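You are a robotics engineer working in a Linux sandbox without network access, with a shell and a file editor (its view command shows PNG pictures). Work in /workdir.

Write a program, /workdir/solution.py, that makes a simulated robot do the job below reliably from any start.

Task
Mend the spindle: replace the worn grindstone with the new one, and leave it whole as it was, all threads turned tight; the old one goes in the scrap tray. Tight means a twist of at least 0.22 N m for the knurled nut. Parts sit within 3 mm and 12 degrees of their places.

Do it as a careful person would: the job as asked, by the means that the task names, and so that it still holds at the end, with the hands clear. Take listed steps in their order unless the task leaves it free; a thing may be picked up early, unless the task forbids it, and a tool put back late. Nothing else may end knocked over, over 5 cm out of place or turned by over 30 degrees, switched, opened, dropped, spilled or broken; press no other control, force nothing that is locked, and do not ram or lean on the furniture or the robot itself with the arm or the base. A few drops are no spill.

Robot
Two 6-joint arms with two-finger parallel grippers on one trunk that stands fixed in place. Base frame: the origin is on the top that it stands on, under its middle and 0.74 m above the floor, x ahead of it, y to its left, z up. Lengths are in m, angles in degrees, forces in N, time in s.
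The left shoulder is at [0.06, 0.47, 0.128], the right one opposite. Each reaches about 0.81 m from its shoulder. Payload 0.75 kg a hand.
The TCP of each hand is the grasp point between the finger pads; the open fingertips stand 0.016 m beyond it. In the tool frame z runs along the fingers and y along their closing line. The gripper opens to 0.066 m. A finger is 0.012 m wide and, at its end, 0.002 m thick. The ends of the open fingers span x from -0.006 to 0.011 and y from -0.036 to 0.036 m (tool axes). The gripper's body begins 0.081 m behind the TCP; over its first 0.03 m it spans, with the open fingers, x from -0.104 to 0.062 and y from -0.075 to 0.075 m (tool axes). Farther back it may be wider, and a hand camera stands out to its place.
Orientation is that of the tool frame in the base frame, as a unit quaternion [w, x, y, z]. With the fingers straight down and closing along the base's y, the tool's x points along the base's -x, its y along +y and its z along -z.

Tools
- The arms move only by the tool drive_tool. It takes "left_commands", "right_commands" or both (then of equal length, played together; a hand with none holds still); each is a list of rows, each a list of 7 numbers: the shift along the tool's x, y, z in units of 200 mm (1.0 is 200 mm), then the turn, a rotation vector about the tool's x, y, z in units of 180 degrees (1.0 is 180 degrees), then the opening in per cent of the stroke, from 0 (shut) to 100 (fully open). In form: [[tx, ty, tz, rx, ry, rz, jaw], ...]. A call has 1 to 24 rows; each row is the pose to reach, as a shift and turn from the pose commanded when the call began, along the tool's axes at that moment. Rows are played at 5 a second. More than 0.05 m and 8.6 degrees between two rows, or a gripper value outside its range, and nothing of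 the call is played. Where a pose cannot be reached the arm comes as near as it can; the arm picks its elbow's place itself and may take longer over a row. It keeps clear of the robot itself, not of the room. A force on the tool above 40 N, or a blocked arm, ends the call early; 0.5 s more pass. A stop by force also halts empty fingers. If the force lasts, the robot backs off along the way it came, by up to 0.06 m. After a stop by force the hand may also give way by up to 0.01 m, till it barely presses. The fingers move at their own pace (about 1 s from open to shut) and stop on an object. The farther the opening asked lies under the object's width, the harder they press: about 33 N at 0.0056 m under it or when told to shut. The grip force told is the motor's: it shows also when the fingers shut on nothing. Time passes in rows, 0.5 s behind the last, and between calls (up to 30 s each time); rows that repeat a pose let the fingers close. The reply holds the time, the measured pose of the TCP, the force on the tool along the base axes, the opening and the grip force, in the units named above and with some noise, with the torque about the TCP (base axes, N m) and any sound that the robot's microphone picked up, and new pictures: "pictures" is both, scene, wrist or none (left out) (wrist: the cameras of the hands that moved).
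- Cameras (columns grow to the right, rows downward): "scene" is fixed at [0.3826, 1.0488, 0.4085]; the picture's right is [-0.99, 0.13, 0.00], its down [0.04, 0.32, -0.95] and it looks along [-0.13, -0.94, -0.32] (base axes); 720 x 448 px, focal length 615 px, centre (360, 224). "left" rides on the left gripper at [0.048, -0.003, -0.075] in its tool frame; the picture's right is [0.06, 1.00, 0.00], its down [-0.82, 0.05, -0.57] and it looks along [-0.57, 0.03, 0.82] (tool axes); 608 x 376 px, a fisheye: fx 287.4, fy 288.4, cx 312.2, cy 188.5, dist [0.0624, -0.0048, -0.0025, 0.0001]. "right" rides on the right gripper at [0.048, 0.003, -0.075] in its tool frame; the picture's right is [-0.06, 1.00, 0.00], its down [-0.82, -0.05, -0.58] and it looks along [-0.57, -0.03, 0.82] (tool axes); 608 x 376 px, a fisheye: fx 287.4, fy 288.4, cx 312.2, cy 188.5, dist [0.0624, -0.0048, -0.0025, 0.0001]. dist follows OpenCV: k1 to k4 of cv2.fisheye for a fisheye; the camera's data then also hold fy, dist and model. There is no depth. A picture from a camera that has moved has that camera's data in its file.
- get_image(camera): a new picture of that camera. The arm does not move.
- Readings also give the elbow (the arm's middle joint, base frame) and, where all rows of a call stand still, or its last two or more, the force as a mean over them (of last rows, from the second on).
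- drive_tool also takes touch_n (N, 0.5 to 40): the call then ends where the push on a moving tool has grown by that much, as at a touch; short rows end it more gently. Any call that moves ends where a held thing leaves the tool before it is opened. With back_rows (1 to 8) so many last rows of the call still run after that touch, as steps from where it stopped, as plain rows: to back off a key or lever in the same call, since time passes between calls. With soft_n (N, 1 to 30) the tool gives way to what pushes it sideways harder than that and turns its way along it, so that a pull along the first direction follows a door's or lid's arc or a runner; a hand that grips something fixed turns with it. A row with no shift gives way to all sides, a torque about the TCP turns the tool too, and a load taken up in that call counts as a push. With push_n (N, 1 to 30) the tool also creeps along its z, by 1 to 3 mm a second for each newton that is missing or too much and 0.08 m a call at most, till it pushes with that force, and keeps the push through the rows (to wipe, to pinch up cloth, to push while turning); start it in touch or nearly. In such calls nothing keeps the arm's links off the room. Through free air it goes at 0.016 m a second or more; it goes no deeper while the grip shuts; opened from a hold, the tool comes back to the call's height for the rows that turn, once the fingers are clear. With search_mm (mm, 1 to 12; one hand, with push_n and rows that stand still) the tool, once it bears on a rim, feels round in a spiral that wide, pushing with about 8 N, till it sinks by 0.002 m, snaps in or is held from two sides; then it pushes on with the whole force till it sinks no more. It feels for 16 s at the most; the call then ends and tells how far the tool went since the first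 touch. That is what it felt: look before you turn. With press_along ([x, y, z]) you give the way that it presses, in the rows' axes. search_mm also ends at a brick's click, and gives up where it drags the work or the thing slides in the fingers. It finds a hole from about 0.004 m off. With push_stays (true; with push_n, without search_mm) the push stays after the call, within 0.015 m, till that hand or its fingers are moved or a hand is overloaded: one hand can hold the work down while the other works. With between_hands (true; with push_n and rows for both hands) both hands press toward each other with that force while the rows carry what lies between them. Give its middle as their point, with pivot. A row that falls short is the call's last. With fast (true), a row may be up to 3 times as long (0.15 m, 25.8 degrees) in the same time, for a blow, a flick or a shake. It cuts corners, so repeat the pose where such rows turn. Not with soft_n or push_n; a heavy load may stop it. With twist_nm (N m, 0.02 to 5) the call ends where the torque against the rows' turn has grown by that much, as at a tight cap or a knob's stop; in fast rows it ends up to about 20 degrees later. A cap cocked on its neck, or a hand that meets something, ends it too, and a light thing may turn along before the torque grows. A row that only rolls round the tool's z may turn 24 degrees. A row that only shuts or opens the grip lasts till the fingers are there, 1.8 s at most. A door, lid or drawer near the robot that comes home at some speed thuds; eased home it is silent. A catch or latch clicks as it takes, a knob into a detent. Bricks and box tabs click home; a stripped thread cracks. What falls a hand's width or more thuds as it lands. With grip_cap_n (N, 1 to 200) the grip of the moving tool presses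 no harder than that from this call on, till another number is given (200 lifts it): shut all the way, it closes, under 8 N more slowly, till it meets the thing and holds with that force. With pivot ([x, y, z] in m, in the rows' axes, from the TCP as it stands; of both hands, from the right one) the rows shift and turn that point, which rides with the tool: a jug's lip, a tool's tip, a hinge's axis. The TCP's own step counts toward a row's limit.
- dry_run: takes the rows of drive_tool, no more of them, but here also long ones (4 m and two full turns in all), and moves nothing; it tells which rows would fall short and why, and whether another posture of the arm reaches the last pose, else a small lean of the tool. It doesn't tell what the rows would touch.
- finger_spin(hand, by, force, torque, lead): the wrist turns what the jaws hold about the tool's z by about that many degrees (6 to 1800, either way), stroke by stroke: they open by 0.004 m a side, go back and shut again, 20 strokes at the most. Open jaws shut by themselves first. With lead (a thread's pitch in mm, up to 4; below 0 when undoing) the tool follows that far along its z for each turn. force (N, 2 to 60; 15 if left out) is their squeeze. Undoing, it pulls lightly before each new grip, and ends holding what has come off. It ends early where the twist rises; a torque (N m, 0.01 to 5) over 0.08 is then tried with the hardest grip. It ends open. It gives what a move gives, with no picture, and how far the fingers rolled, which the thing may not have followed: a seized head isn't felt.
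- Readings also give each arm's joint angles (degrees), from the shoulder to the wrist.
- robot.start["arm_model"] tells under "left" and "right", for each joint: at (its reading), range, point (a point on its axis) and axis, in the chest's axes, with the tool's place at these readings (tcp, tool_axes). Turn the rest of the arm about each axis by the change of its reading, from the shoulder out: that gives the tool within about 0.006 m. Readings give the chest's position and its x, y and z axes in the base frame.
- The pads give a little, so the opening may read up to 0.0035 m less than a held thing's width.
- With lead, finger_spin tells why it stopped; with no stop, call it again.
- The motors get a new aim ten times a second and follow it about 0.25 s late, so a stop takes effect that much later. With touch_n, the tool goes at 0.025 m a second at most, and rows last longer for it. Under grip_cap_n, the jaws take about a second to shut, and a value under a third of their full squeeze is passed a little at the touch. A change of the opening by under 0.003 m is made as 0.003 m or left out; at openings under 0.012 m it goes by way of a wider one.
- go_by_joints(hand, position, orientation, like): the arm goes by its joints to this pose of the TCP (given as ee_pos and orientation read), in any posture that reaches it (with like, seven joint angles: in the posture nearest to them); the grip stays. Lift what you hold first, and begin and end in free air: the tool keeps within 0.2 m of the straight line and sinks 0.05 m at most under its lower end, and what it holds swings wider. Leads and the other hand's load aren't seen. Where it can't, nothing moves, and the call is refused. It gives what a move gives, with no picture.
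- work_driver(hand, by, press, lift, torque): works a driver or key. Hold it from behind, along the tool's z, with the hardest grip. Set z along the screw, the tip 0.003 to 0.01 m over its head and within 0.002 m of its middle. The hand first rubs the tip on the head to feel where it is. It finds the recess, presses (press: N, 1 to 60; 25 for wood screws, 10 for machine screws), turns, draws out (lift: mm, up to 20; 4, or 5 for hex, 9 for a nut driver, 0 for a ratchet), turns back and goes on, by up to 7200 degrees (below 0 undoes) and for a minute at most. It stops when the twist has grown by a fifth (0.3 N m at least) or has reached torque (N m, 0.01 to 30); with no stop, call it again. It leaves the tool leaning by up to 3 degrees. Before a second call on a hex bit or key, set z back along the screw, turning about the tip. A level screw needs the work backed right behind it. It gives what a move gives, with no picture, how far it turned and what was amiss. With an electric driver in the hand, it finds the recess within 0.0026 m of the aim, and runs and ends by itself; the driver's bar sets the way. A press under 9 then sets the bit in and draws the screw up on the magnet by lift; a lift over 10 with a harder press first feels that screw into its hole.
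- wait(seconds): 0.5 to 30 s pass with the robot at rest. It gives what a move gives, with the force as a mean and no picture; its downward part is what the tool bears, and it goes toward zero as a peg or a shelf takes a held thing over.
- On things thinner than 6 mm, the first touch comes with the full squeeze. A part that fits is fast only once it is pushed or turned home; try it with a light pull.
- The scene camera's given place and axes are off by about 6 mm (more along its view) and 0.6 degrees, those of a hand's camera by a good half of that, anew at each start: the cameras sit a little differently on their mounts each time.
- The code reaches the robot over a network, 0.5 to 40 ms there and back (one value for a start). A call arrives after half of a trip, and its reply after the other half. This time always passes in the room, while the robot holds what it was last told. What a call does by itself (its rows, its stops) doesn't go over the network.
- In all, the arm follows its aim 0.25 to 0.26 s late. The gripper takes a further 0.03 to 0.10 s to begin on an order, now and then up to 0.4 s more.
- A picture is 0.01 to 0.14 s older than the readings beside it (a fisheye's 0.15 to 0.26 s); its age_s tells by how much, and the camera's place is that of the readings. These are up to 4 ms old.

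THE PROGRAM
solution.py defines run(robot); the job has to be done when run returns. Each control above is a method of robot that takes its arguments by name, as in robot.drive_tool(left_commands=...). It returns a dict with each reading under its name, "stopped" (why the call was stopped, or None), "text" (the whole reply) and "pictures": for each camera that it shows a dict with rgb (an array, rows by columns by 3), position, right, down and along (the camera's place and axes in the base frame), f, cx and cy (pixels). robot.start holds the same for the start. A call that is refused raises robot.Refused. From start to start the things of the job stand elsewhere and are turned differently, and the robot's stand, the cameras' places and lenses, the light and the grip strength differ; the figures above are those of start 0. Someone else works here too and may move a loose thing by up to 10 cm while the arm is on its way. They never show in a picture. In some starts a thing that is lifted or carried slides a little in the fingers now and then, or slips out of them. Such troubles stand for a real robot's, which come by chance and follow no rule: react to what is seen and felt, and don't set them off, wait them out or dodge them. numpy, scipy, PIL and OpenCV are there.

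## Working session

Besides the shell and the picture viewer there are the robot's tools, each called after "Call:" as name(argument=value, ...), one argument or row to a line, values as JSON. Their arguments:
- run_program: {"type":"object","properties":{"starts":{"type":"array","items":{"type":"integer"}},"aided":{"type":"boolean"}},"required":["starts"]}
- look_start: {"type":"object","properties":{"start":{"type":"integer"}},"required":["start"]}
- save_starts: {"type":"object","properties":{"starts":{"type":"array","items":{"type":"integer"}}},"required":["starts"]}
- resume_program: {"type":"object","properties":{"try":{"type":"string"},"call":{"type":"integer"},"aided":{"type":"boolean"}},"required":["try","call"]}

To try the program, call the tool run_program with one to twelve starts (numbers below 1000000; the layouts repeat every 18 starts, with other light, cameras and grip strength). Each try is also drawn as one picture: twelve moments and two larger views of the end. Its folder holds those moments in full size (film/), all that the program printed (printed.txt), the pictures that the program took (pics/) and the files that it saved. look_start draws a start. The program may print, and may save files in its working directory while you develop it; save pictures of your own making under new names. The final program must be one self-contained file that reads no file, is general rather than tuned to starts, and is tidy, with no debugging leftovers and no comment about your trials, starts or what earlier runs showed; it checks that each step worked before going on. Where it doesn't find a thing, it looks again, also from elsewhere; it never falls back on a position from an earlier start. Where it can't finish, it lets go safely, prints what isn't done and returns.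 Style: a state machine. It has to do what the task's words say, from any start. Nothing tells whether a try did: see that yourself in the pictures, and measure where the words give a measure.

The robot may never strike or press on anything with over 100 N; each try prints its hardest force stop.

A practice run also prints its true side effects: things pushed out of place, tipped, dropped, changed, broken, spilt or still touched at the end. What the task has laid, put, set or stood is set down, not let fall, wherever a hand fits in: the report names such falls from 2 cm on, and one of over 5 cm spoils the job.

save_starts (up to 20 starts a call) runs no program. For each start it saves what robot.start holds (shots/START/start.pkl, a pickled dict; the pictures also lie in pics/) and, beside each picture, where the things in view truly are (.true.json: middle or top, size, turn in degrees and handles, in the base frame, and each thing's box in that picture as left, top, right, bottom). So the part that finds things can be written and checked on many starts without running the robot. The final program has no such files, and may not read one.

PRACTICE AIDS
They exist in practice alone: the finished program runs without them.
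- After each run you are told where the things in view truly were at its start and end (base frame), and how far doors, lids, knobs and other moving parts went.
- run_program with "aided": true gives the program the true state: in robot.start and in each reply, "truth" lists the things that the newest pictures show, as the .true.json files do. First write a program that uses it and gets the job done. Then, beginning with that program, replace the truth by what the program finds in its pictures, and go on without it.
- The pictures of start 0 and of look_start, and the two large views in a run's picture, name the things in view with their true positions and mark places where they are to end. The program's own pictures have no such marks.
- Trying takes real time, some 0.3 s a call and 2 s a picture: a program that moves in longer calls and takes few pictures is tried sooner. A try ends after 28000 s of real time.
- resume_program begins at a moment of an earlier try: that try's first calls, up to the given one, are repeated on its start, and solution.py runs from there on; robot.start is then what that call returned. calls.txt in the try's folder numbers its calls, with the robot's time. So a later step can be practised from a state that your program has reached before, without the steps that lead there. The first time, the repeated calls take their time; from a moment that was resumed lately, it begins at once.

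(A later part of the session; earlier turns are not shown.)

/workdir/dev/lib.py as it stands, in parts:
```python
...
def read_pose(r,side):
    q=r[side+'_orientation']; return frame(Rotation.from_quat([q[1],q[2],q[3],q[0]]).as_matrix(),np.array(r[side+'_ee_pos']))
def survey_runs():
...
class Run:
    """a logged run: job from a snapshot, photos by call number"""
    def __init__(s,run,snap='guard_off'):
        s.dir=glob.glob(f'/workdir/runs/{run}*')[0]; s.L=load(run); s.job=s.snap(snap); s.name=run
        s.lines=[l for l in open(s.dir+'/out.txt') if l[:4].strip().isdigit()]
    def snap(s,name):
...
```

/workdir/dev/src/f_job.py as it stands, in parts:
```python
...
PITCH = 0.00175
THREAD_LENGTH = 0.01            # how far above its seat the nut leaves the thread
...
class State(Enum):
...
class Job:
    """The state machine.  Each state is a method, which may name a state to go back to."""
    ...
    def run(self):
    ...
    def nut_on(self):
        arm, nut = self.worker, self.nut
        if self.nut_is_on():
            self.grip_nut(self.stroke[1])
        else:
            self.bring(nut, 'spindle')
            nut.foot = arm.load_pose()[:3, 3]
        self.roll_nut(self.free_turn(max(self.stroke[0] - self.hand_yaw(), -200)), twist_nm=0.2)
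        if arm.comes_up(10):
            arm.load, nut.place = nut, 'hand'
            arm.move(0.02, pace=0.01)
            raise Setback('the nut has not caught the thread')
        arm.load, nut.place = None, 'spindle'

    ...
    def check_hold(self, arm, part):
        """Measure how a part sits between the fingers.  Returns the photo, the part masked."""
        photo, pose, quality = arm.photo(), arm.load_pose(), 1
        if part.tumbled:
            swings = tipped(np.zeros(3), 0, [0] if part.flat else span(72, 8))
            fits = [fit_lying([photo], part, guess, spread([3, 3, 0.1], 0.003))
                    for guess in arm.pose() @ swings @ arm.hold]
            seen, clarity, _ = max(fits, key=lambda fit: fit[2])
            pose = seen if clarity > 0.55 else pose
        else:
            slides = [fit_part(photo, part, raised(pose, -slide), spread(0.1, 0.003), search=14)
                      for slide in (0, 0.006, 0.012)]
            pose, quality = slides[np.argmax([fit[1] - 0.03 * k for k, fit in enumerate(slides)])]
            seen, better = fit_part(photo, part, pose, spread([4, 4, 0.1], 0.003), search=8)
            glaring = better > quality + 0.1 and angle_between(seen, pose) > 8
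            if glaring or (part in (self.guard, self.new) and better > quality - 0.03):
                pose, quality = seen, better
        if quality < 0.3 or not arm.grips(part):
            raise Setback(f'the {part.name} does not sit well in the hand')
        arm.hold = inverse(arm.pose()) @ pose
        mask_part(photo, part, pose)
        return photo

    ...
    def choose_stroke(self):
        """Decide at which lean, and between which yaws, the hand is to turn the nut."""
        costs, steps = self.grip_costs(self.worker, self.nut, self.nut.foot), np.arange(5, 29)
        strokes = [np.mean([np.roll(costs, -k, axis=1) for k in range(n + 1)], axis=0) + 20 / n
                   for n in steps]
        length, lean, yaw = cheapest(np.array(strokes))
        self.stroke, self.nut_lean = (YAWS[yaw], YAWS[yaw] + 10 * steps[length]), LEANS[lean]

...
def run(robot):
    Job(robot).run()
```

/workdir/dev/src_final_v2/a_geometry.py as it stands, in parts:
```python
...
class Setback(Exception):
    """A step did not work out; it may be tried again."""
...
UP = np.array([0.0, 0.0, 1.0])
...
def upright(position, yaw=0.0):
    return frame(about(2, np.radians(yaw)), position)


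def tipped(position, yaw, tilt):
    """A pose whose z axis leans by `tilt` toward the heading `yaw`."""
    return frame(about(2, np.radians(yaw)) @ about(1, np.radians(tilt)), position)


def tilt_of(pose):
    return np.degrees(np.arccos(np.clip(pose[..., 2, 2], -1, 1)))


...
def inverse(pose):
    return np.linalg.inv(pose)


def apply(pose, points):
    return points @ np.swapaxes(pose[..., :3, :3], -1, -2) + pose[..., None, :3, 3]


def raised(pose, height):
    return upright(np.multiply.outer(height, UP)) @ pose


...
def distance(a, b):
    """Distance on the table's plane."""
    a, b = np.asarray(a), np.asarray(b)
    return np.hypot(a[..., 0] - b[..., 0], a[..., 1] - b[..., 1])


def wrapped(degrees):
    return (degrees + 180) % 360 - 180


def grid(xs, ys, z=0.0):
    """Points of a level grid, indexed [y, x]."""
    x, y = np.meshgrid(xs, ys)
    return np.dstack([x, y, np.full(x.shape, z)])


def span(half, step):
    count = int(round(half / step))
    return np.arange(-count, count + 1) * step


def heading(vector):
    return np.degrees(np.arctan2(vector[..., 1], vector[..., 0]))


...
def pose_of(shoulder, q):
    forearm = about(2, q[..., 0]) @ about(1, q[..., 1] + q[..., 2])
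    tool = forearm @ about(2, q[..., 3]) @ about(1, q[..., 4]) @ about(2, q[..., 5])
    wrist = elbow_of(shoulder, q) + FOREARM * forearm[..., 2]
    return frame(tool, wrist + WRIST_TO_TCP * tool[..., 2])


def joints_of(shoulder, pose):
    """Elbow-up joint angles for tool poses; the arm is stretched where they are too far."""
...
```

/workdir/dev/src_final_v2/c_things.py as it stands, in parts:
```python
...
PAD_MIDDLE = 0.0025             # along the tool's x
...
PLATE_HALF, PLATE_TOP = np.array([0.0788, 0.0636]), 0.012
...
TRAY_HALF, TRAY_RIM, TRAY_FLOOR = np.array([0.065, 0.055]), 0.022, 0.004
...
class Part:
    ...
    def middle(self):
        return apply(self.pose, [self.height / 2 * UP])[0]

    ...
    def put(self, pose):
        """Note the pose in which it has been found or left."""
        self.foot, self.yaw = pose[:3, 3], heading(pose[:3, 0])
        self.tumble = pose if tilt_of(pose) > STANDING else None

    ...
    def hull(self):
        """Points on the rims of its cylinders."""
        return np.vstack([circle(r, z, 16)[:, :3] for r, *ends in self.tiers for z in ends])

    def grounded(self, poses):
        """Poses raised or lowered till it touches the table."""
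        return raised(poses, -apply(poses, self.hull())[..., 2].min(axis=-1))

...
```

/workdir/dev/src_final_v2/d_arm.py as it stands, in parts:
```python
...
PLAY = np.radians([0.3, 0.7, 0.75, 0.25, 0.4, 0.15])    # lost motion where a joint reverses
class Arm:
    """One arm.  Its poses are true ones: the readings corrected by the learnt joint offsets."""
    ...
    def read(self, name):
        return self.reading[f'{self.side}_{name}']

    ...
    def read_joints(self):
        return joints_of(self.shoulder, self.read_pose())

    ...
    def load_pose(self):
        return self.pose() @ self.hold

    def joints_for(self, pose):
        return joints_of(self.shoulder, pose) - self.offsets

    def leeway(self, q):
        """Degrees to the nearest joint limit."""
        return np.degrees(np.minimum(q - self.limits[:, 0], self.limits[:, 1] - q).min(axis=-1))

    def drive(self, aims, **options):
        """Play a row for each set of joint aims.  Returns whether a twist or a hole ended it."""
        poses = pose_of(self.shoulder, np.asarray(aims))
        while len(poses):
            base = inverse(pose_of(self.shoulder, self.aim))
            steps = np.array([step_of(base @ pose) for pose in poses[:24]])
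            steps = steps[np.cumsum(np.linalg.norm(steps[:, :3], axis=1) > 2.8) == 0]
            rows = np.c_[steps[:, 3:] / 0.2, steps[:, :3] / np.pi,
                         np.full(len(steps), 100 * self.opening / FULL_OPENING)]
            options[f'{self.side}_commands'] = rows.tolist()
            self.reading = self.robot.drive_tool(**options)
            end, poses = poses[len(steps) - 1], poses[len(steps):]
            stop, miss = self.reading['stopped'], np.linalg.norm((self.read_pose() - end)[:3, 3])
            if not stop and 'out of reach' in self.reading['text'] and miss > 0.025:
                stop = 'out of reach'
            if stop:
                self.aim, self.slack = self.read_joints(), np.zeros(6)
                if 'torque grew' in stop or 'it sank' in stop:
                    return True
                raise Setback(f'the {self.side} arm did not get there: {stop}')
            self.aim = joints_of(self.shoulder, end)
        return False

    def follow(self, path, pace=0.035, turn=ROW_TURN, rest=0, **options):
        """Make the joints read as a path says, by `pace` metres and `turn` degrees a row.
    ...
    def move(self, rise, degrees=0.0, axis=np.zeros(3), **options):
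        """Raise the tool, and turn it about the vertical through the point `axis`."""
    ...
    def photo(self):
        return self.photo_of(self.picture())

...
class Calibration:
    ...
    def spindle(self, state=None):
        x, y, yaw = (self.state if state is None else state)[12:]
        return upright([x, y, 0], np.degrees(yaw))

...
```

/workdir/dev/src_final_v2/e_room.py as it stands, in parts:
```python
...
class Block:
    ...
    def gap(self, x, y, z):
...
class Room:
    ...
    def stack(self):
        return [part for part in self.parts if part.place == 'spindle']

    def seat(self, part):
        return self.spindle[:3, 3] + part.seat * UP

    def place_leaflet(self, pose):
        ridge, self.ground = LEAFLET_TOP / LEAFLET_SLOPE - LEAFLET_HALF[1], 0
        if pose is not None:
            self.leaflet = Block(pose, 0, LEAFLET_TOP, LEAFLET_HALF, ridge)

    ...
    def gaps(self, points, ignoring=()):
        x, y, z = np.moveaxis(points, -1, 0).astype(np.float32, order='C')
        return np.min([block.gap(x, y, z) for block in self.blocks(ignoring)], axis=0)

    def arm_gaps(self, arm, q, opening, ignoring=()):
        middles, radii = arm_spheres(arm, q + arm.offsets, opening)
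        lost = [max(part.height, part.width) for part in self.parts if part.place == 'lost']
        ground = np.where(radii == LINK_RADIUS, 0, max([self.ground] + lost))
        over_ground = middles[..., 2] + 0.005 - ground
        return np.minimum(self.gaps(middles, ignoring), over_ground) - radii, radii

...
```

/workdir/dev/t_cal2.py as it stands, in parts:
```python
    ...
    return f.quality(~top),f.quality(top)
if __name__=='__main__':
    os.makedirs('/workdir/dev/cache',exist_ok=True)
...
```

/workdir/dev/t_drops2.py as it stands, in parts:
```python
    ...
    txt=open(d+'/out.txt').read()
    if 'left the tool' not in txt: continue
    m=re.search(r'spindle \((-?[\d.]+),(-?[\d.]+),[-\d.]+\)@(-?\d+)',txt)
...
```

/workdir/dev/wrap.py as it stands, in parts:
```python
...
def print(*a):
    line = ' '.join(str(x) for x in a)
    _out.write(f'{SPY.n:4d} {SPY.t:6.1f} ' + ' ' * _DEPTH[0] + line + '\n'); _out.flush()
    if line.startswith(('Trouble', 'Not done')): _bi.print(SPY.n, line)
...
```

```bash
cd /workdir && nproc && free -g | head -2 && cat > dev/sim.py <<'E'
"""whole-job dry run: ideal arms and sight, random slips and nudges, logged or made-up layouts"""
from lib import *
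import lib, copy, time, io, contextlib, traceback, collections
lib.PLAY[:] = 0
W = None
class World:
    def __init__(s, job, rng, p_slip, p_move):
        s.job, s.rng, s.p_slip, s.p_move = job, rng, p_slip, p_move
        s.true = {p: copy.copy(p) for p in job.parts}
        s.room = copy.copy(job.room); s.room.parts = list(s.true.values())
        s.held = {a: None for a in job.arms}; s.hold = {}; s.rise = 0.0; s.tight = True
        s.events, s.hits, s.calls, s.target = [], [], 0, None
    def axis(s): return s.room.spindle[:3, 3]
    def support(s, part, pose):
        if distance(pose[:3, 3], s.axis()) < 0.006 and tilt_of(pose) < 10:
            return part.seat + (THREAD_LENGTH if part.name == 'nut' else 0)
        mid = apply(pose, [part.height / 2 * UP])[0]
        if (abs(apply(inverse(s.room.tray), [mid])[0, :2]) < TRAY_HALF).all(): return TRAY_FLOOR
        if (abs(apply(inverse(s.room.spindle), [mid])[0, :2]) < PLATE_HALF).all(): return PLATE_TOP
        return 0
    def settle(s, part, pose):
        t = s.true[part]; level = s.support(part, pose); tilt = tilt_of(pose)
        if level > PLATE_TOP or (part.name == 'guard' and distance(pose[:3, 3], s.axis()) < 0.006 and tilt < 10):
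            t.put(upright(s.axis() + level * UP, heading(pose[:3, 0]))); t.place = 'spindle'
            if part.name == 'nut': s.rise = THREAD_LENGTH
            return
        if tilt < part.topple: pose = upright(pose[:3, 3], heading(pose[:3, 0]))
        elif tilt > 150: pose = tipped(pose[:3, 3], heading(pose[:3, 0]), 180)
        t.put(raised(part.grounded(pose), level)); t.place = 'table'
    def fits(s, part, pose):
        pts = apply(pose, np.r_[part.hull(), part.hull() * [1, 1, .5]])
        return s.room.gaps(pts, [s.true[part]]).min() > 0.0005
    def drop(s, part):
        rng, t = s.rng, s.true[part]; at = t.foot * [1, 1, 0]
        if distance(at, s.axis()) < 0.006 and not t.tumbled and rng.random() < 0.8:
            s.settle(part, upright(t.foot, t.yaw)); s.events.append(f'{part.name} fell back on the spindle'); return
        for k in range(400):
            if part.name == 'guard': tilt = rng.choice([0, 0, 80, 90]); r = rng.uniform(.04, .1) if tilt else 0.01
            else: tilt = rng.choice({'nut': [0, 0, 0, 90, 180, 180], 'flange': [0, 0, 0, 0, 180]}.get(part.name, [0] * 8 + [90])); r = rng.exponential(.025)
            a = rng.uniform(0, 360); mid = at + (r + 0.001 * k) * np.array([np.cos(np.radians(a)), np.sin(np.radians(a)), 0])
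            pose = upright(mid) @ part.grounded(tipped(np.zeros(3), a + rng.normal(0, 50), tilt) @ upright(-part.height / 2 * UP))
            level = s.support(part, pose)
            if level <= PLATE_TOP and s.fits(part, raised(pose, level)): break
        t.put(raised(pose, level)); t.place = 'table'; s.events.append(f'{part.name} dropped tilt {tilt} at {np.round(mid[:2], 3)}')
    def nudge(s, part):
        t = s.true[part]
        for k in range(30):
            a = s.rng.uniform(0, 2 * np.pi); pose = upright(s.rng.uniform(.04, .1) * np.array([np.cos(a), np.sin(a), 0])) @ t.pose
            pose = pose @ upright(np.zeros(3), s.rng.uniform(-25, 25))
            if s.support(part, pose) == 0 and s.room.gaps(pose[:3, 3], [t]) > part.radius + 0.02 and pose[0, 3] < 0.55:
                t.put(pose); s.events.append(f'{part.name} nudged to {np.round(t.foot[:2], 3)}'); return
def set_reading(arm, q, **more):
    P = pose_of(arm.shoulder, q); arm.reading = dict(arm.reading, stopped=None, **more)
    arm.reading[arm.side + '_ee_pos'] = P[:3, 3]; arm.reading[arm.side + '_orientation'] = np.roll(Rotation.from_matrix(P[:3, :3]).as_quat(), 1)
    arm.aim = joints_of(arm.shoulder, P)
def set_width(arm, w): arm.reading = dict(arm.reading); arm.reading[arm.side + '_width'] = w
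def drive(arm, aims, **o):
    W.calls += 1
    if W.calls > 4000: raise KeyboardInterrupt
    aims = np.asarray(aims); part = W.held[arm]; t = part and W.true[part]; end, stop = len(aims), None
    bad = np.flatnonzero(arm.leeway(aims) < -1.5)
    if len(bad): end, stop = bad[0], 'out of reach'
    caller = sys._getframe(2).f_code.co_name
    free = part and t.place == 'hand'
    if free and caller in ('travel', 'move') and end > 2 and W.rng.random() < W.p_slip:
        end, stop = W.rng.integers(1, end) + 1, 'the held thing left the tool'
    if end:
        near = [W.true[p] for p in (part, W.target) if p]
        ignoring = near + (W.room.stack() + ['tray'] if caller != 'travel' else [])
        g = W.room.arm_gaps(arm, aims[:end], arm.read('width'), ignoring)[0].min()
        if free and caller == 'travel' and end > 4:
            g = min(g, W.room.gaps(apply(pose_of(arm.shoulder, aims[2:end] + arm.offsets) @ W.hold[arm], part.hull()), near).min())
        if g < -0.004: W.hits.append((W.job.state.name, caller, round(float(g) * 1e3)))
    for q in aims[:end]:
        before = arm.pose(); set_reading(arm, q)
        if part and part.name == 'nut' and t.place == 'spindle':
            W.rise += PITCH * wrapped(heading(arm.pose()[:3, 0]) - heading(before[:3, 0])) / 360
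            W.rise = min(W.rise, THREAD_LENGTH); W.tight &= W.rise <= 0
            t.foot = W.axis() + (part.seat + max(W.rise, 0)) * UP
            if W.rise < 0:
                W.rise = 0
                if 'twist_nm' in o: return True
        elif part:
            t.put(arm.pose() @ W.hold[arm])
            if part.name == 'nut' and distance(t.foot, W.axis()) < 0.006 and t.foot[2] < part.seat + THREAD_LENGTH + 0.0005:
                t.place, W.rise = 'spindle', THREAD_LENGTH
    if stop:
        if 'left' in stop: W.held[arm] = None; set_width(arm, 0); W.drop(part)
        arm.reading['stopped'] = stop
        raise Setback(f'the {arm.side} arm did not get there: {stop}')
    return False
def set_fingers(arm, opening):
    arm.opening = opening; part = W.held[arm]; W.calls += 1
    if opening:
        set_width(arm, opening); W.held[arm] = None
        if part and W.true[part].place == 'hand': W.settle(part, W.true[part].pose)
    elif not part:
        pad = apply(arm.pose(), [[PAD_MIDDLE, 0, 0.011]])[0]
        for p in sorted(W.true, key=lambda p: -W.true[p].middle[2]):
            t = W.true[p]; loc = apply(inverse(t.pose), [pad])[0]
            if np.hypot(*loc[:2]) < 0.009 and -0.002 < loc[2] < p.height + 0.002 and t.place != 'hand':
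                W.held[arm], W.hold[arm] = p, inverse(arm.pose()) @ t.pose; set_width(arm, p.width - 0.001)
                if not (p.name == 'nut' and t.place == 'spindle'): t.place = 'hand'
                return
        set_width(arm, 0)
def lower(arm, pose, push=5):
    part, lift = W.held[arm], 0
    if part:
        at = pose @ W.hold[arm]; lift = W.support(part, at) - apply(at, part.hull())[:, 2].min()
    arm.follow([arm.joints_for(raised(pose, max(lift, 0)))])
    return lift > 0
def comes_up(arm, pull):
    part = W.held[arm]
    if part and part.name == 'nut' and W.true[part].place == 'spindle':
        if W.rise < THREAD_LENGTH - 1e-4: return False
        W.true[part].place = 'hand'; W.hold[arm] = inverse(arm.pose()) @ W.true[part].pose
    arm.move(0.006); return True
def wring(arm, torque):
    W.tight = W.held[arm] is not None and W.rise <= 1e-5; return 0.4 if W.tight else 0.05
def drag(arm, way):
    t = W.true[W.held[arm]]; t.put(upright(t.foot * [1, 1, 0] + 0.02 * way * [1, 1, 0])); W.hold[arm] = inverse(arm.pose()) @ t.pose
class Shot:
    def __init__(s, arm): s.pose = arm.pose() @ arm.mount
    def sees(s, point):
        v = apply(inverse(s.pose), [point])[0]; return v[2] > 0 and abs(v[0]) < 1.3 * v[2] and abs(v[1]) < 0.75 * v[2]
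def noise(k=0.0004): return W.rng.normal(0, k, 3)
def spot(job, photo, part, near, reach):
    t = W.true[part]
    if t.tumbled or t.place == 'hand' or distance(t.foot, near) > reach or abs(t.foot[2] - near[2]) > 0.013 or not photo.sees(t.middle): return False
    part.foot = t.foot + noise(); return True
def track(job, photo, part):
    t = W.true[part]
    if part.tumbled and t.tumbled and distance(t.middle, part.middle) < 0.02: part.put(upright(noise()) @ t.pose); return True
    return not part.tumbled and spot(job, photo, part, part.foot, 0.02)
def check_hold(job, arm, part):
    if W.held[arm] is not part: raise Setback(f'the {part.name} does not sit well in the hand')
    true = W.true[part].pose
    if part.tumbled or part.name == 'guard': pose = true
    else: pose = upright(true[:3, 3], heading(arm.load_pose()[:3, 0]))
    arm.hold = inverse(arm.pose()) @ upright(noise(0.0002)) @ pose; return Shot(arm)
def lying(photos, part, near, reach):
    t = W.true[part]
    return [(upright(noise()) @ t.pose, 0.9, 100)] if distance(t.middle, near) < reach and t.place != 'hand' and any(p.sees(t.middle) for p in photos) else []
_take_hold = Job.take_hold
def take_hold(job, arm, part, grip, opening):
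    W.target = part
    if W.true[part].place == 'table' and not W.true[part].tumbled and W.rng.random() < W.p_move: W.nudge(part)
    return _take_hold(job, arm, part, grip, opening)
Arm.drive, Arm.set_fingers, Arm.lower, Arm.comes_up, Arm.wring, Arm.drag = drive, set_fingers, lower, comes_up, wring, drag
Arm.press = lambda arm, pose, force: True; Arm.photo = lambda arm: Shot(arm); Arm.feel_for_hole = lambda arm: False
Job.spot, Job.track, Job.check_hold, Job.take_hold = spot, track, check_hold, take_hold
Job.without_others = lambda job, photo, part: photo
Job.guard_has_strayed = lambda job: distance(W.true[job.guard].foot, job.guard.foot) > 0.03
lib.find_lying = lying; lib.mask_part = lambda *a: None; lib.find_tray = lambda photo, near, reach: (W.room.tray, 0.9)
lib.guard_fit = lambda photo, guard, foot, yaws: 10 * np.exp(-(wrapped(yaws - W.true[guard].yaw) / 10) ** 2)
BASES = {}
for d in sorted(glob.glob('/workdir/runs/06[012]_start*')): BASES.setdefault(int(d.split('start')[1]) % 18, d)
def logged(layout):
    d = BASES[layout]; R = Run.__new__(Run); R.dir = d; job = R.snap('guard_off')
    job.troubles = (Setback,); job.setbacks = dict.fromkeys(State, 0)
    for arm in job.arms: arm.slack = np.zeros(6); set_reading(arm, arm.read_joints())
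    return job
PLACES = [(.247, .177, -135), (.177, .177, -135), (.177, .106, -135), (.15, 0, 90), (.15, .1, 90), (.177, -.035, 135), (.248, -.106, 135)]
def made_up(rng, novel):
    job = logged(0); room = job.room
    while True:
        x, y, yaw = PLACES[rng.integers(len(PLACES))]
        if novel: yaw = rng.choice([90, 135, -135, 180, 45, -90, -45, 0]); x, y = rng.uniform(.15, .35), rng.uniform(-.2, .2)
        room.spindle = upright([x, y, 0], yaw); task = upright([x, y, 0], yaw - 90)
        room.tray = task @ upright([.01, -.3, 0], 90); room.leaflet = None; job.new.place = 'lost'
        for p in room.stack(): p.put(upright(room.seat(p), yaw))
        a = np.radians(rng.uniform(60, 115)); foot = apply(task, [rng.uniform(.14, .28) * np.array([np.cos(a), np.sin(a), 0])])[0]
        stand = lambda p: min(b.gap(*p) for b in room.stand)
        if not (.1 < room.tray[0, 3] < .5 and abs(room.tray[1, 3]) < .42 and stand(room.tray[:3, 3]) > .09): continue
        if not (.02 < foot[0] < .5 and abs(foot[1]) < .35 and stand(foot) > .06): continue
        job.new.put(upright(foot)); job.new.place = 'table'
        if rng.random() < 0.75:
            for k in range(200):
                h = yaw + 90 + rng.uniform(-40, 40); at = room.spindle[:3, 3] + rng.uniform(.19, .36) * np.array([np.cos(np.radians(h)), np.sin(np.radians(h)), 0])
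                pose = upright(at, yaw + rng.uniform(-20, 20)); pts = apply(pose, grid(span(.21, .03), span(.096, .032)).reshape(-1, 3))
                if room.gaps(pts).min() > 0.025: room.place_leaflet(pose); break
        break
    room.spots = grid(np.arange(0, .53, .02), span(.5, .02)).reshape(-1, 3)
    job.worker = min(job.arms, key=lambda arm: distance(arm.shoulder, job.guard.foot))
    for arm in job.arms: arm.offsets = np.radians(rng.normal(0, [.6, .3, .3, 1.5, 1.2, 2])); set_reading(arm, arm.joints_for(arm.rest_pose))
    return job
def play(kind, seed, p_slip, p_move, verbose=False):
    global W
    rng = np.random.default_rng(seed); out = io.StringIO(); t0 = time.time()
    job = logged(seed % 18) if kind == 'logged' else made_up(rng, kind == 'novel')
    W = World(job, rng, p_slip, p_move); r = job.room
    where = f"sp {np.round(r.spindle[:2, 3], 3)}@{heading(r.spindle[:3, 0]):.0f} new {np.round(job.new.foot[:2], 2)} leaf {r.leaflet and np.round(r.leaflet.pose[:2, 3], 2)}"
    with contextlib.redirect_stdout(sys.stdout if verbose else out):
        try:
            if kind != 'logged': job.choose_stroke()
            job.state = State.GUARD_OFF; job.run()
        except BaseException: print('CRASH', traceback.format_exc()[-400:].replace('\n', ' | '))
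    T = W.true; ok = job.state is State.DONE
    right = all(T[p].place == 'spindle' for p in (job.new, job.flange, job.nut, job.guard)) and W.tight and W.support(job.worn, T[job.worn].pose) == TRAY_FLOOR and abs(wrapped(T[job.guard].yaw - heading(r.spindle[:3, 0]))) < 12
    lines = [l for l in out.getvalue().splitlines() if 'left the tool' not in l]
    return dict(kind=kind, seed=seed, ok=ok, right=bool(right), where=where, events=W.events, hits=W.hits, lines=lines, calls=W.calls, real=time.time() - t0, stroke=(job.stroke[1] - job.stroke[0], job.nut_lean))
def report(r):
    tag = 'ok' if r['ok'] and r['right'] else 'WRONG' if r['ok'] else 'FAIL'
    text = f"{tag} {r['kind']} {r['seed']} {r['where']} calls {r['calls']} {r['real']:.0f}s events {len(r['events'])} hits {sorted(set(r['hits']), key=lambda h: h[2])[:2]}"
    if tag != 'ok' or r['lines']: text += ''.join('\n      ' + e for e in r['events']) + ''.join(f'\n    {c}x {l[:230]}' for l, c in collections.Counter(r['lines']).items())
    return text
if __name__ == '__main__':
    kind, a, b, ps, pm = sys.argv[1], int(sys.argv[2]), int(sys.argv[3]), float(sys.argv[4]), float(sys.argv[5])
    for seed in range(a, b): print(report(play(kind, seed, ps, pm)), flush=True)
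E
cd dev && OMP_NUM_THREADS=1 timeout 400 python3 sim.py logged 0 6 0 0 2>&1 | cut -c1-330
```

```text
2
               total        used        free      shared  buff/cache   available
Mem:               3           0           3           0           0           3
ok logged 0 sp [0.252 0.179]@-135 new [0.17 0.05] leaf [0.41 0.03] calls 183 2s events 0 hits []
ok logged 1 sp [0.182 0.178]@-134 new [0.24 0.05] leaf [ 0.3  -0.11] calls 179 4s events 0 hits []
ok logged 2 sp [0.243 0.179]@-135 new [0.19 0.03] leaf [0.53 0.06] calls 176 5s events 0 hits []
ok logged 3 sp [0.15  0.001]@89 new [0.19 0.28] leaf [-0.2  0.1] calls 250 8s events 0 hits []
ok logged 4 sp [0.15  0.097]@89 new [0.17 0.27] leaf [-0.18  0.17] calls 241 3s events 0 hits []
ok logged 5 sp [0.242 0.179]@-134 new [0.11 0.08] leaf [ 0.46 -0.03] calls 190 4s events 0 hits []
```

```bash
cd /workdir; cat dev/build.sh; wc -l dev/src/*; cat dev/sim.py | head -150
```

```text
#!/bin/bash
# build.sh            -> final solution.py
# build.sh dev [file] -> with the logging wrapper (and an optional experiment that redefines run)
cd /workdir
cat dev/src/*.py > solution.py
if [ "$1" = dev ]; then cat $2 dev/wrap.py >> solution.py; fi
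python3 -m py_compile solution.py && rm -rf __pycache__ && wc -l solution.py
   157 dev/src/a_geometry.py
   190 dev/src/b_photo.py
   516 dev/src/c_things.py
   278 dev/src/d_arm.py
   226 dev/src/e_room.py
   800 dev/src/f_job.py
  2167 total
"""whole-job dry run: ideal arms and sight, random slips and nudges, logged or made-up layouts"""
from lib import *
import lib, copy, time, io, contextlib, traceback, collections
lib.PLAY[:] = 0
W = None
class World:
    def __init__(s, job, rng, p_slip, p_move):
        s.job, s.rng, s.p_slip, s.p_move = job, rng, p_slip, p_move
        s.true = {p: copy.copy(p) for p in job.parts}
        s.room = copy.copy(job.room); s.room.parts = list(s.true.values())
        s.held = {a: None for a in job.arms}; s.hold = {}; s.rise = 0.0; s.tight = True
        s.events, s.hits, s.calls, s.target = [], [], 0, None
    def axis(s): return s.room.spindle[:3, 3]
    def support(s, part, pose):
        if distance(pose[:3, 3], s.axis()) < 0.006 and tilt_of(pose) < 10:
            return part.seat + (THREAD_LENGTH if part.name == 'nut' else 0)
        mid = apply(pose, [part.height / 2 * UP])[0]
        if (abs(apply(inverse(s.room.tray), [mid])[0, :2]) < TRAY_HALF).all(): return TRAY_FLOOR
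        if (abs(apply(inverse(s.room.spindle), [mid])[0, :2]) < PLATE_HALF).all(): return PLATE_TOP
        return 0
    def settle(s, part, pose):
        t = s.true[part]; level = s.support(part, pose); tilt = tilt_of(pose)
        if level > PLATE_TOP or (part.name == 'guard' and distance(pose[:3, 3], s.axis()) < 0.006 and tilt < 10):
            t.put(upright(s.axis() + level * UP, heading(pose[:3, 0]))); t.place = 'spindle'
            if part.name == 'nut': s.rise = THREAD_LENGTH
            return
        if tilt < part.topple: pose = upright(pose[:3, 3], heading(pose[:3, 0]))
        elif tilt > 150: pose = tipped(pose[:3, 3], heading(pose[:3, 0]), 180)
        t.put(raised(part.grounded(pose), level)); t.place = 'table'
    def fits(s, part, pose):
        pts = apply(pose, np.r_[part.hull(), part.hull() * [1, 1, .5]])
        return s.room.gaps(pts, [s.true[part]]).min() > 0.0005
    def drop(s, part):
        rng, t = s.rng, s.true[part]; at = t.foot * [1, 1, 0]
        if distance(at, s.axis()) < 0.006 and not t.tumbled and rng.random() < 0.8:
            s.settle(part, upright(t.foot, t.yaw)); s.events.append(f'{part.name} fell back on the spindle'); return
        for k in range(400):
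            if part.name == 'guard': tilt = rng.choice([0, 0, 80, 90]); r = rng.uniform(.04, .1) if tilt else 0.01
            else: tilt = rng.choice({'nut': [0, 0, 0, 90, 180, 180], 'flange': [0, 0, 0, 0, 180]}.get(part.name, [0] * 8 + [90])); r = rng.exponential(.025)
            a = rng.uniform(0, 360); mid = at + (r + 0.001 * k) * np.array([np.cos(np.radians(a)), np.sin(np.radians(a)), 0])
            pose = upright(mid) @ part.grounded(tipped(np.zeros(3), a + rng.normal(0, 50), tilt) @ upright(-part.height / 2 * UP))
            level = s.support(part, pose)
            if level <= PLATE_TOP and s.fits(part, raised(pose, level)): break
        t.put(raised(pose, level)); t.place = 'table'; s.events.append(f'{part.name} dropped tilt {tilt} at {np.round(mid[:2], 3)}')
    def nudge(s, part):
        t = s.true[part]
        for k in range(30):
            a = s.rng.uniform(0, 2 * np.pi); pose = upright(s.rng.uniform(.04, .1) * np.array([np.cos(a), np.sin(a), 0])) @ t.pose
            pose = pose @ upright(np.zeros(3), s.rng.uniform(-25, 25))
            if s.support(part, pose) == 0 and s.room.gaps(pose[:3, 3], [t]) > part.radius + 0.02 and pose[0, 3] < 0.55:
                t.put(pose); s.events.append(f'{part.name} nudged to {np.round(t.foot[:2], 3)}'); return
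def set_reading(arm, q, **more):
    P = pose_of(arm.shoulder, q); arm.reading = dict(arm.reading, stopped=None, **more)
    arm.reading[arm.side + '_ee_pos'] = P[:3, 3]; arm.reading[arm.side + '_orientation'] = np.roll(Rotation.from_matrix(P[:3, :3]).as_quat(), 1)
    arm.aim = joints_of(arm.shoulder, P)
def set_width(arm, w): arm.reading = dict(arm.reading); arm.reading[arm.side + '_width'] = w
def drive(arm, aims, **o):
    W.calls += 1
    if W.calls > 4000: raise KeyboardInterrupt
    aims = np.asarray(aims); part = W.held[arm]; t = part and W.true[part]; end, stop = len(aims), None
    bad = np.flatnonzero(arm.leeway(aims) < -1.5)
    if len(bad): end, stop = bad[0], 'out of reach'
    caller = sys._getframe(2).f_code.co_name
    free = part and t.place == 'hand'
    if free and caller in ('travel', 'move') and end > 2 and W.rng.random() < W.p_slip:
        end, stop = W.rng.integers(1, end) + 1, 'the held thing left the tool'
    if end:
        near = [W.true[p] for p in (part, W.target) if p]
        ignoring = near + (W.room.stack() + ['tray'] if caller != 'travel' else [])
        g = W.room.arm_gaps(arm, aims[:end], arm.read('width'), ignoring)[0].min()
        if free and caller == 'travel' and end > 4:
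            g = min(g, W.room.gaps(apply(pose_of(arm.shoulder, aims[2:end] + arm.offsets) @ W.hold[arm], part.hull()), near).min())
        if g < -0.004: W.hits.append((W.job.state.name, caller, round(float(g) * 1e3)))
    for q in aims[:end]:
        before = arm.pose(); set_reading(arm, q)
        if part and part.name == 'nut' and t.place == 'spindle':
            W.rise += PITCH * wrapped(heading(arm.pose()[:3, 0]) - heading(before[:3, 0])) / 360
            W.rise = min(W.rise, THREAD_LENGTH); W.tight &= W.rise <= 0
            t.foot = W.axis() + (part.seat + max(W.rise, 0)) * UP
            if W.rise < 0:
                W.rise = 0
                if 'twist_nm' in o: return True
        elif part:
            t.put(arm.pose() @ W.hold[arm])
            if part.name == 'nut' and distance(t.foot, W.axis()) < 0.006 and t.foot[2] < part.seat + THREAD_LENGTH + 0.0005:
                t.place, W.rise = 'spindle', THREAD_LENGTH
    if stop:
        if 'left' in stop: W.held[arm] = None; set_width(arm, 0); W.drop(part)
        arm.reading['stopped'] = stop
        raise Setback(f'the {arm.side} arm did not get there: {stop}')
    return False
def set_fingers(arm, opening):
    arm.opening = opening; part = W.held[arm]; W.calls += 1
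    if opening:
        set_width(arm, opening); W.held[arm] = None
        if part and W.true[part].place == 'hand': W.settle(part, W.true[part].pose)
    elif not part:
        pad = apply(arm.pose(), [[PAD_MIDDLE, 0, 0.011]])[0]
        for p in sorted(W.true, key=lambda p: -W.true[p].middle[2]):
            t = W.true[p]; loc = apply(inverse(t.pose), [pad])[0]
            if np.hypot(*loc[:2]) < 0.009 and -0.002 < loc[2] < p.height + 0.002 and t.place != 'hand':
                W.held[arm], W.hold[arm] = p, inverse(arm.pose()) @ t.pose; set_width(arm, p.width - 0.001)
                if not (p.name == 'nut' and t.place == 'spindle'): t.place = 'hand'
                return
        set_width(arm, 0)
def lower(arm, pose, push=5):
    part, lift = W.held[arm], 0
    if part:
        at = pose @ W.hold[arm]; lift = W.support(part, at) - apply(at, part.hull())[:, 2].min()
    arm.follow([arm.joints_for(raised(pose, max(lift, 0)))])
    return lift > 0
def comes_up(arm, pull):
    part = W.held[arm]
    if part and part.name == 'nut' and W.true[part].place == 'spindle':
        if W.rise < THREAD_LENGTH - 1e-4: return False
        W.true[part].place = 'hand'; W.hold[arm] = inverse(arm.pose()) @ W.true[part].pose
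    arm.move(0.006); return True
def wring(arm, torque):
    W.tight = W.held[arm] is not None and W.rise <= 1e-5; return 0.4 if W.tight else 0.05
def drag(arm, way):
    t = W.true[W.held[arm]]; t.put(upright(t.foot * [1, 1, 0] + 0.02 * way * [1, 1, 0])); W.hold[arm] = inverse(arm.pose()) @ t.pose
class Shot:
    def __init__(s, arm): s.pose = arm.pose() @ arm.mount
    def sees(s, point):
        v = apply(inverse(s.pose), [point])[0]; return v[2] > 0 and abs(v[0]) < 1.3 * v[2] and abs(v[1]) < 0.75 * v[2]
def noise(k=0.0004): return W.rng.normal(0, k, 3)
def spot(job, photo, part, near, reach):
    t = W.true[part]
    if t.tumbled or t.place == 'hand' or distance(t.foot, near) > reach or abs(t.foot[2] - near[2]) > 0.013 or not photo.sees(t.middle): return False
    part.foot = t.foot + noise(); return True
def track(job, photo, part):
    t = W.true[part]
    if part.tumbled and t.tumbled and distance(t.middle, part.middle) < 0.02: part.put(upright(noise()) @ t.pose); return True
    return not part.tumbled and spot(job, photo, part, part.foot, 0.02)
def check_hold(job, arm, part):
    if W.held[arm] is not part: raise Setback(f'the {part.name} does not sit well in the hand')
    true = W.true[part].pose
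    if part.tumbled or part.name == 'guard': pose = true
    else: pose = upright(true[:3, 3], heading(arm.load_pose()[:3, 0]))
    arm.hold = inverse(arm.pose()) @ upright(noise(0.0002)) @ pose; return Shot(arm)
def lying(photos, part, near, reach):
    t = W.true[part]
    return [(upright(noise()) @ t.pose, 0.9, 100)] if distance(t.middle, near) < reach and t.place != 'hand' and any(p.sees(t.middle) for p in photos) else []
_take_hold = Job.take_hold
def take_hold(job, arm, part, grip, opening):
    W.target = part
    if W.true[part].place == 'table' and not W.true[part].tumbled and W.rng.random() < W.p_move: W.nudge(part)
    return _take_hold(job, arm, part, grip, opening)
Arm.drive, Arm.set_fingers, Arm.lower, Arm.comes_up, Arm.wring, Arm.drag = drive, set_fingers, lower, comes_up, wring, drag
Arm.press = lambda arm, pose, force: True; Arm.photo = lambda arm: Shot(arm); Arm.feel_for_hole = lambda arm: False
```

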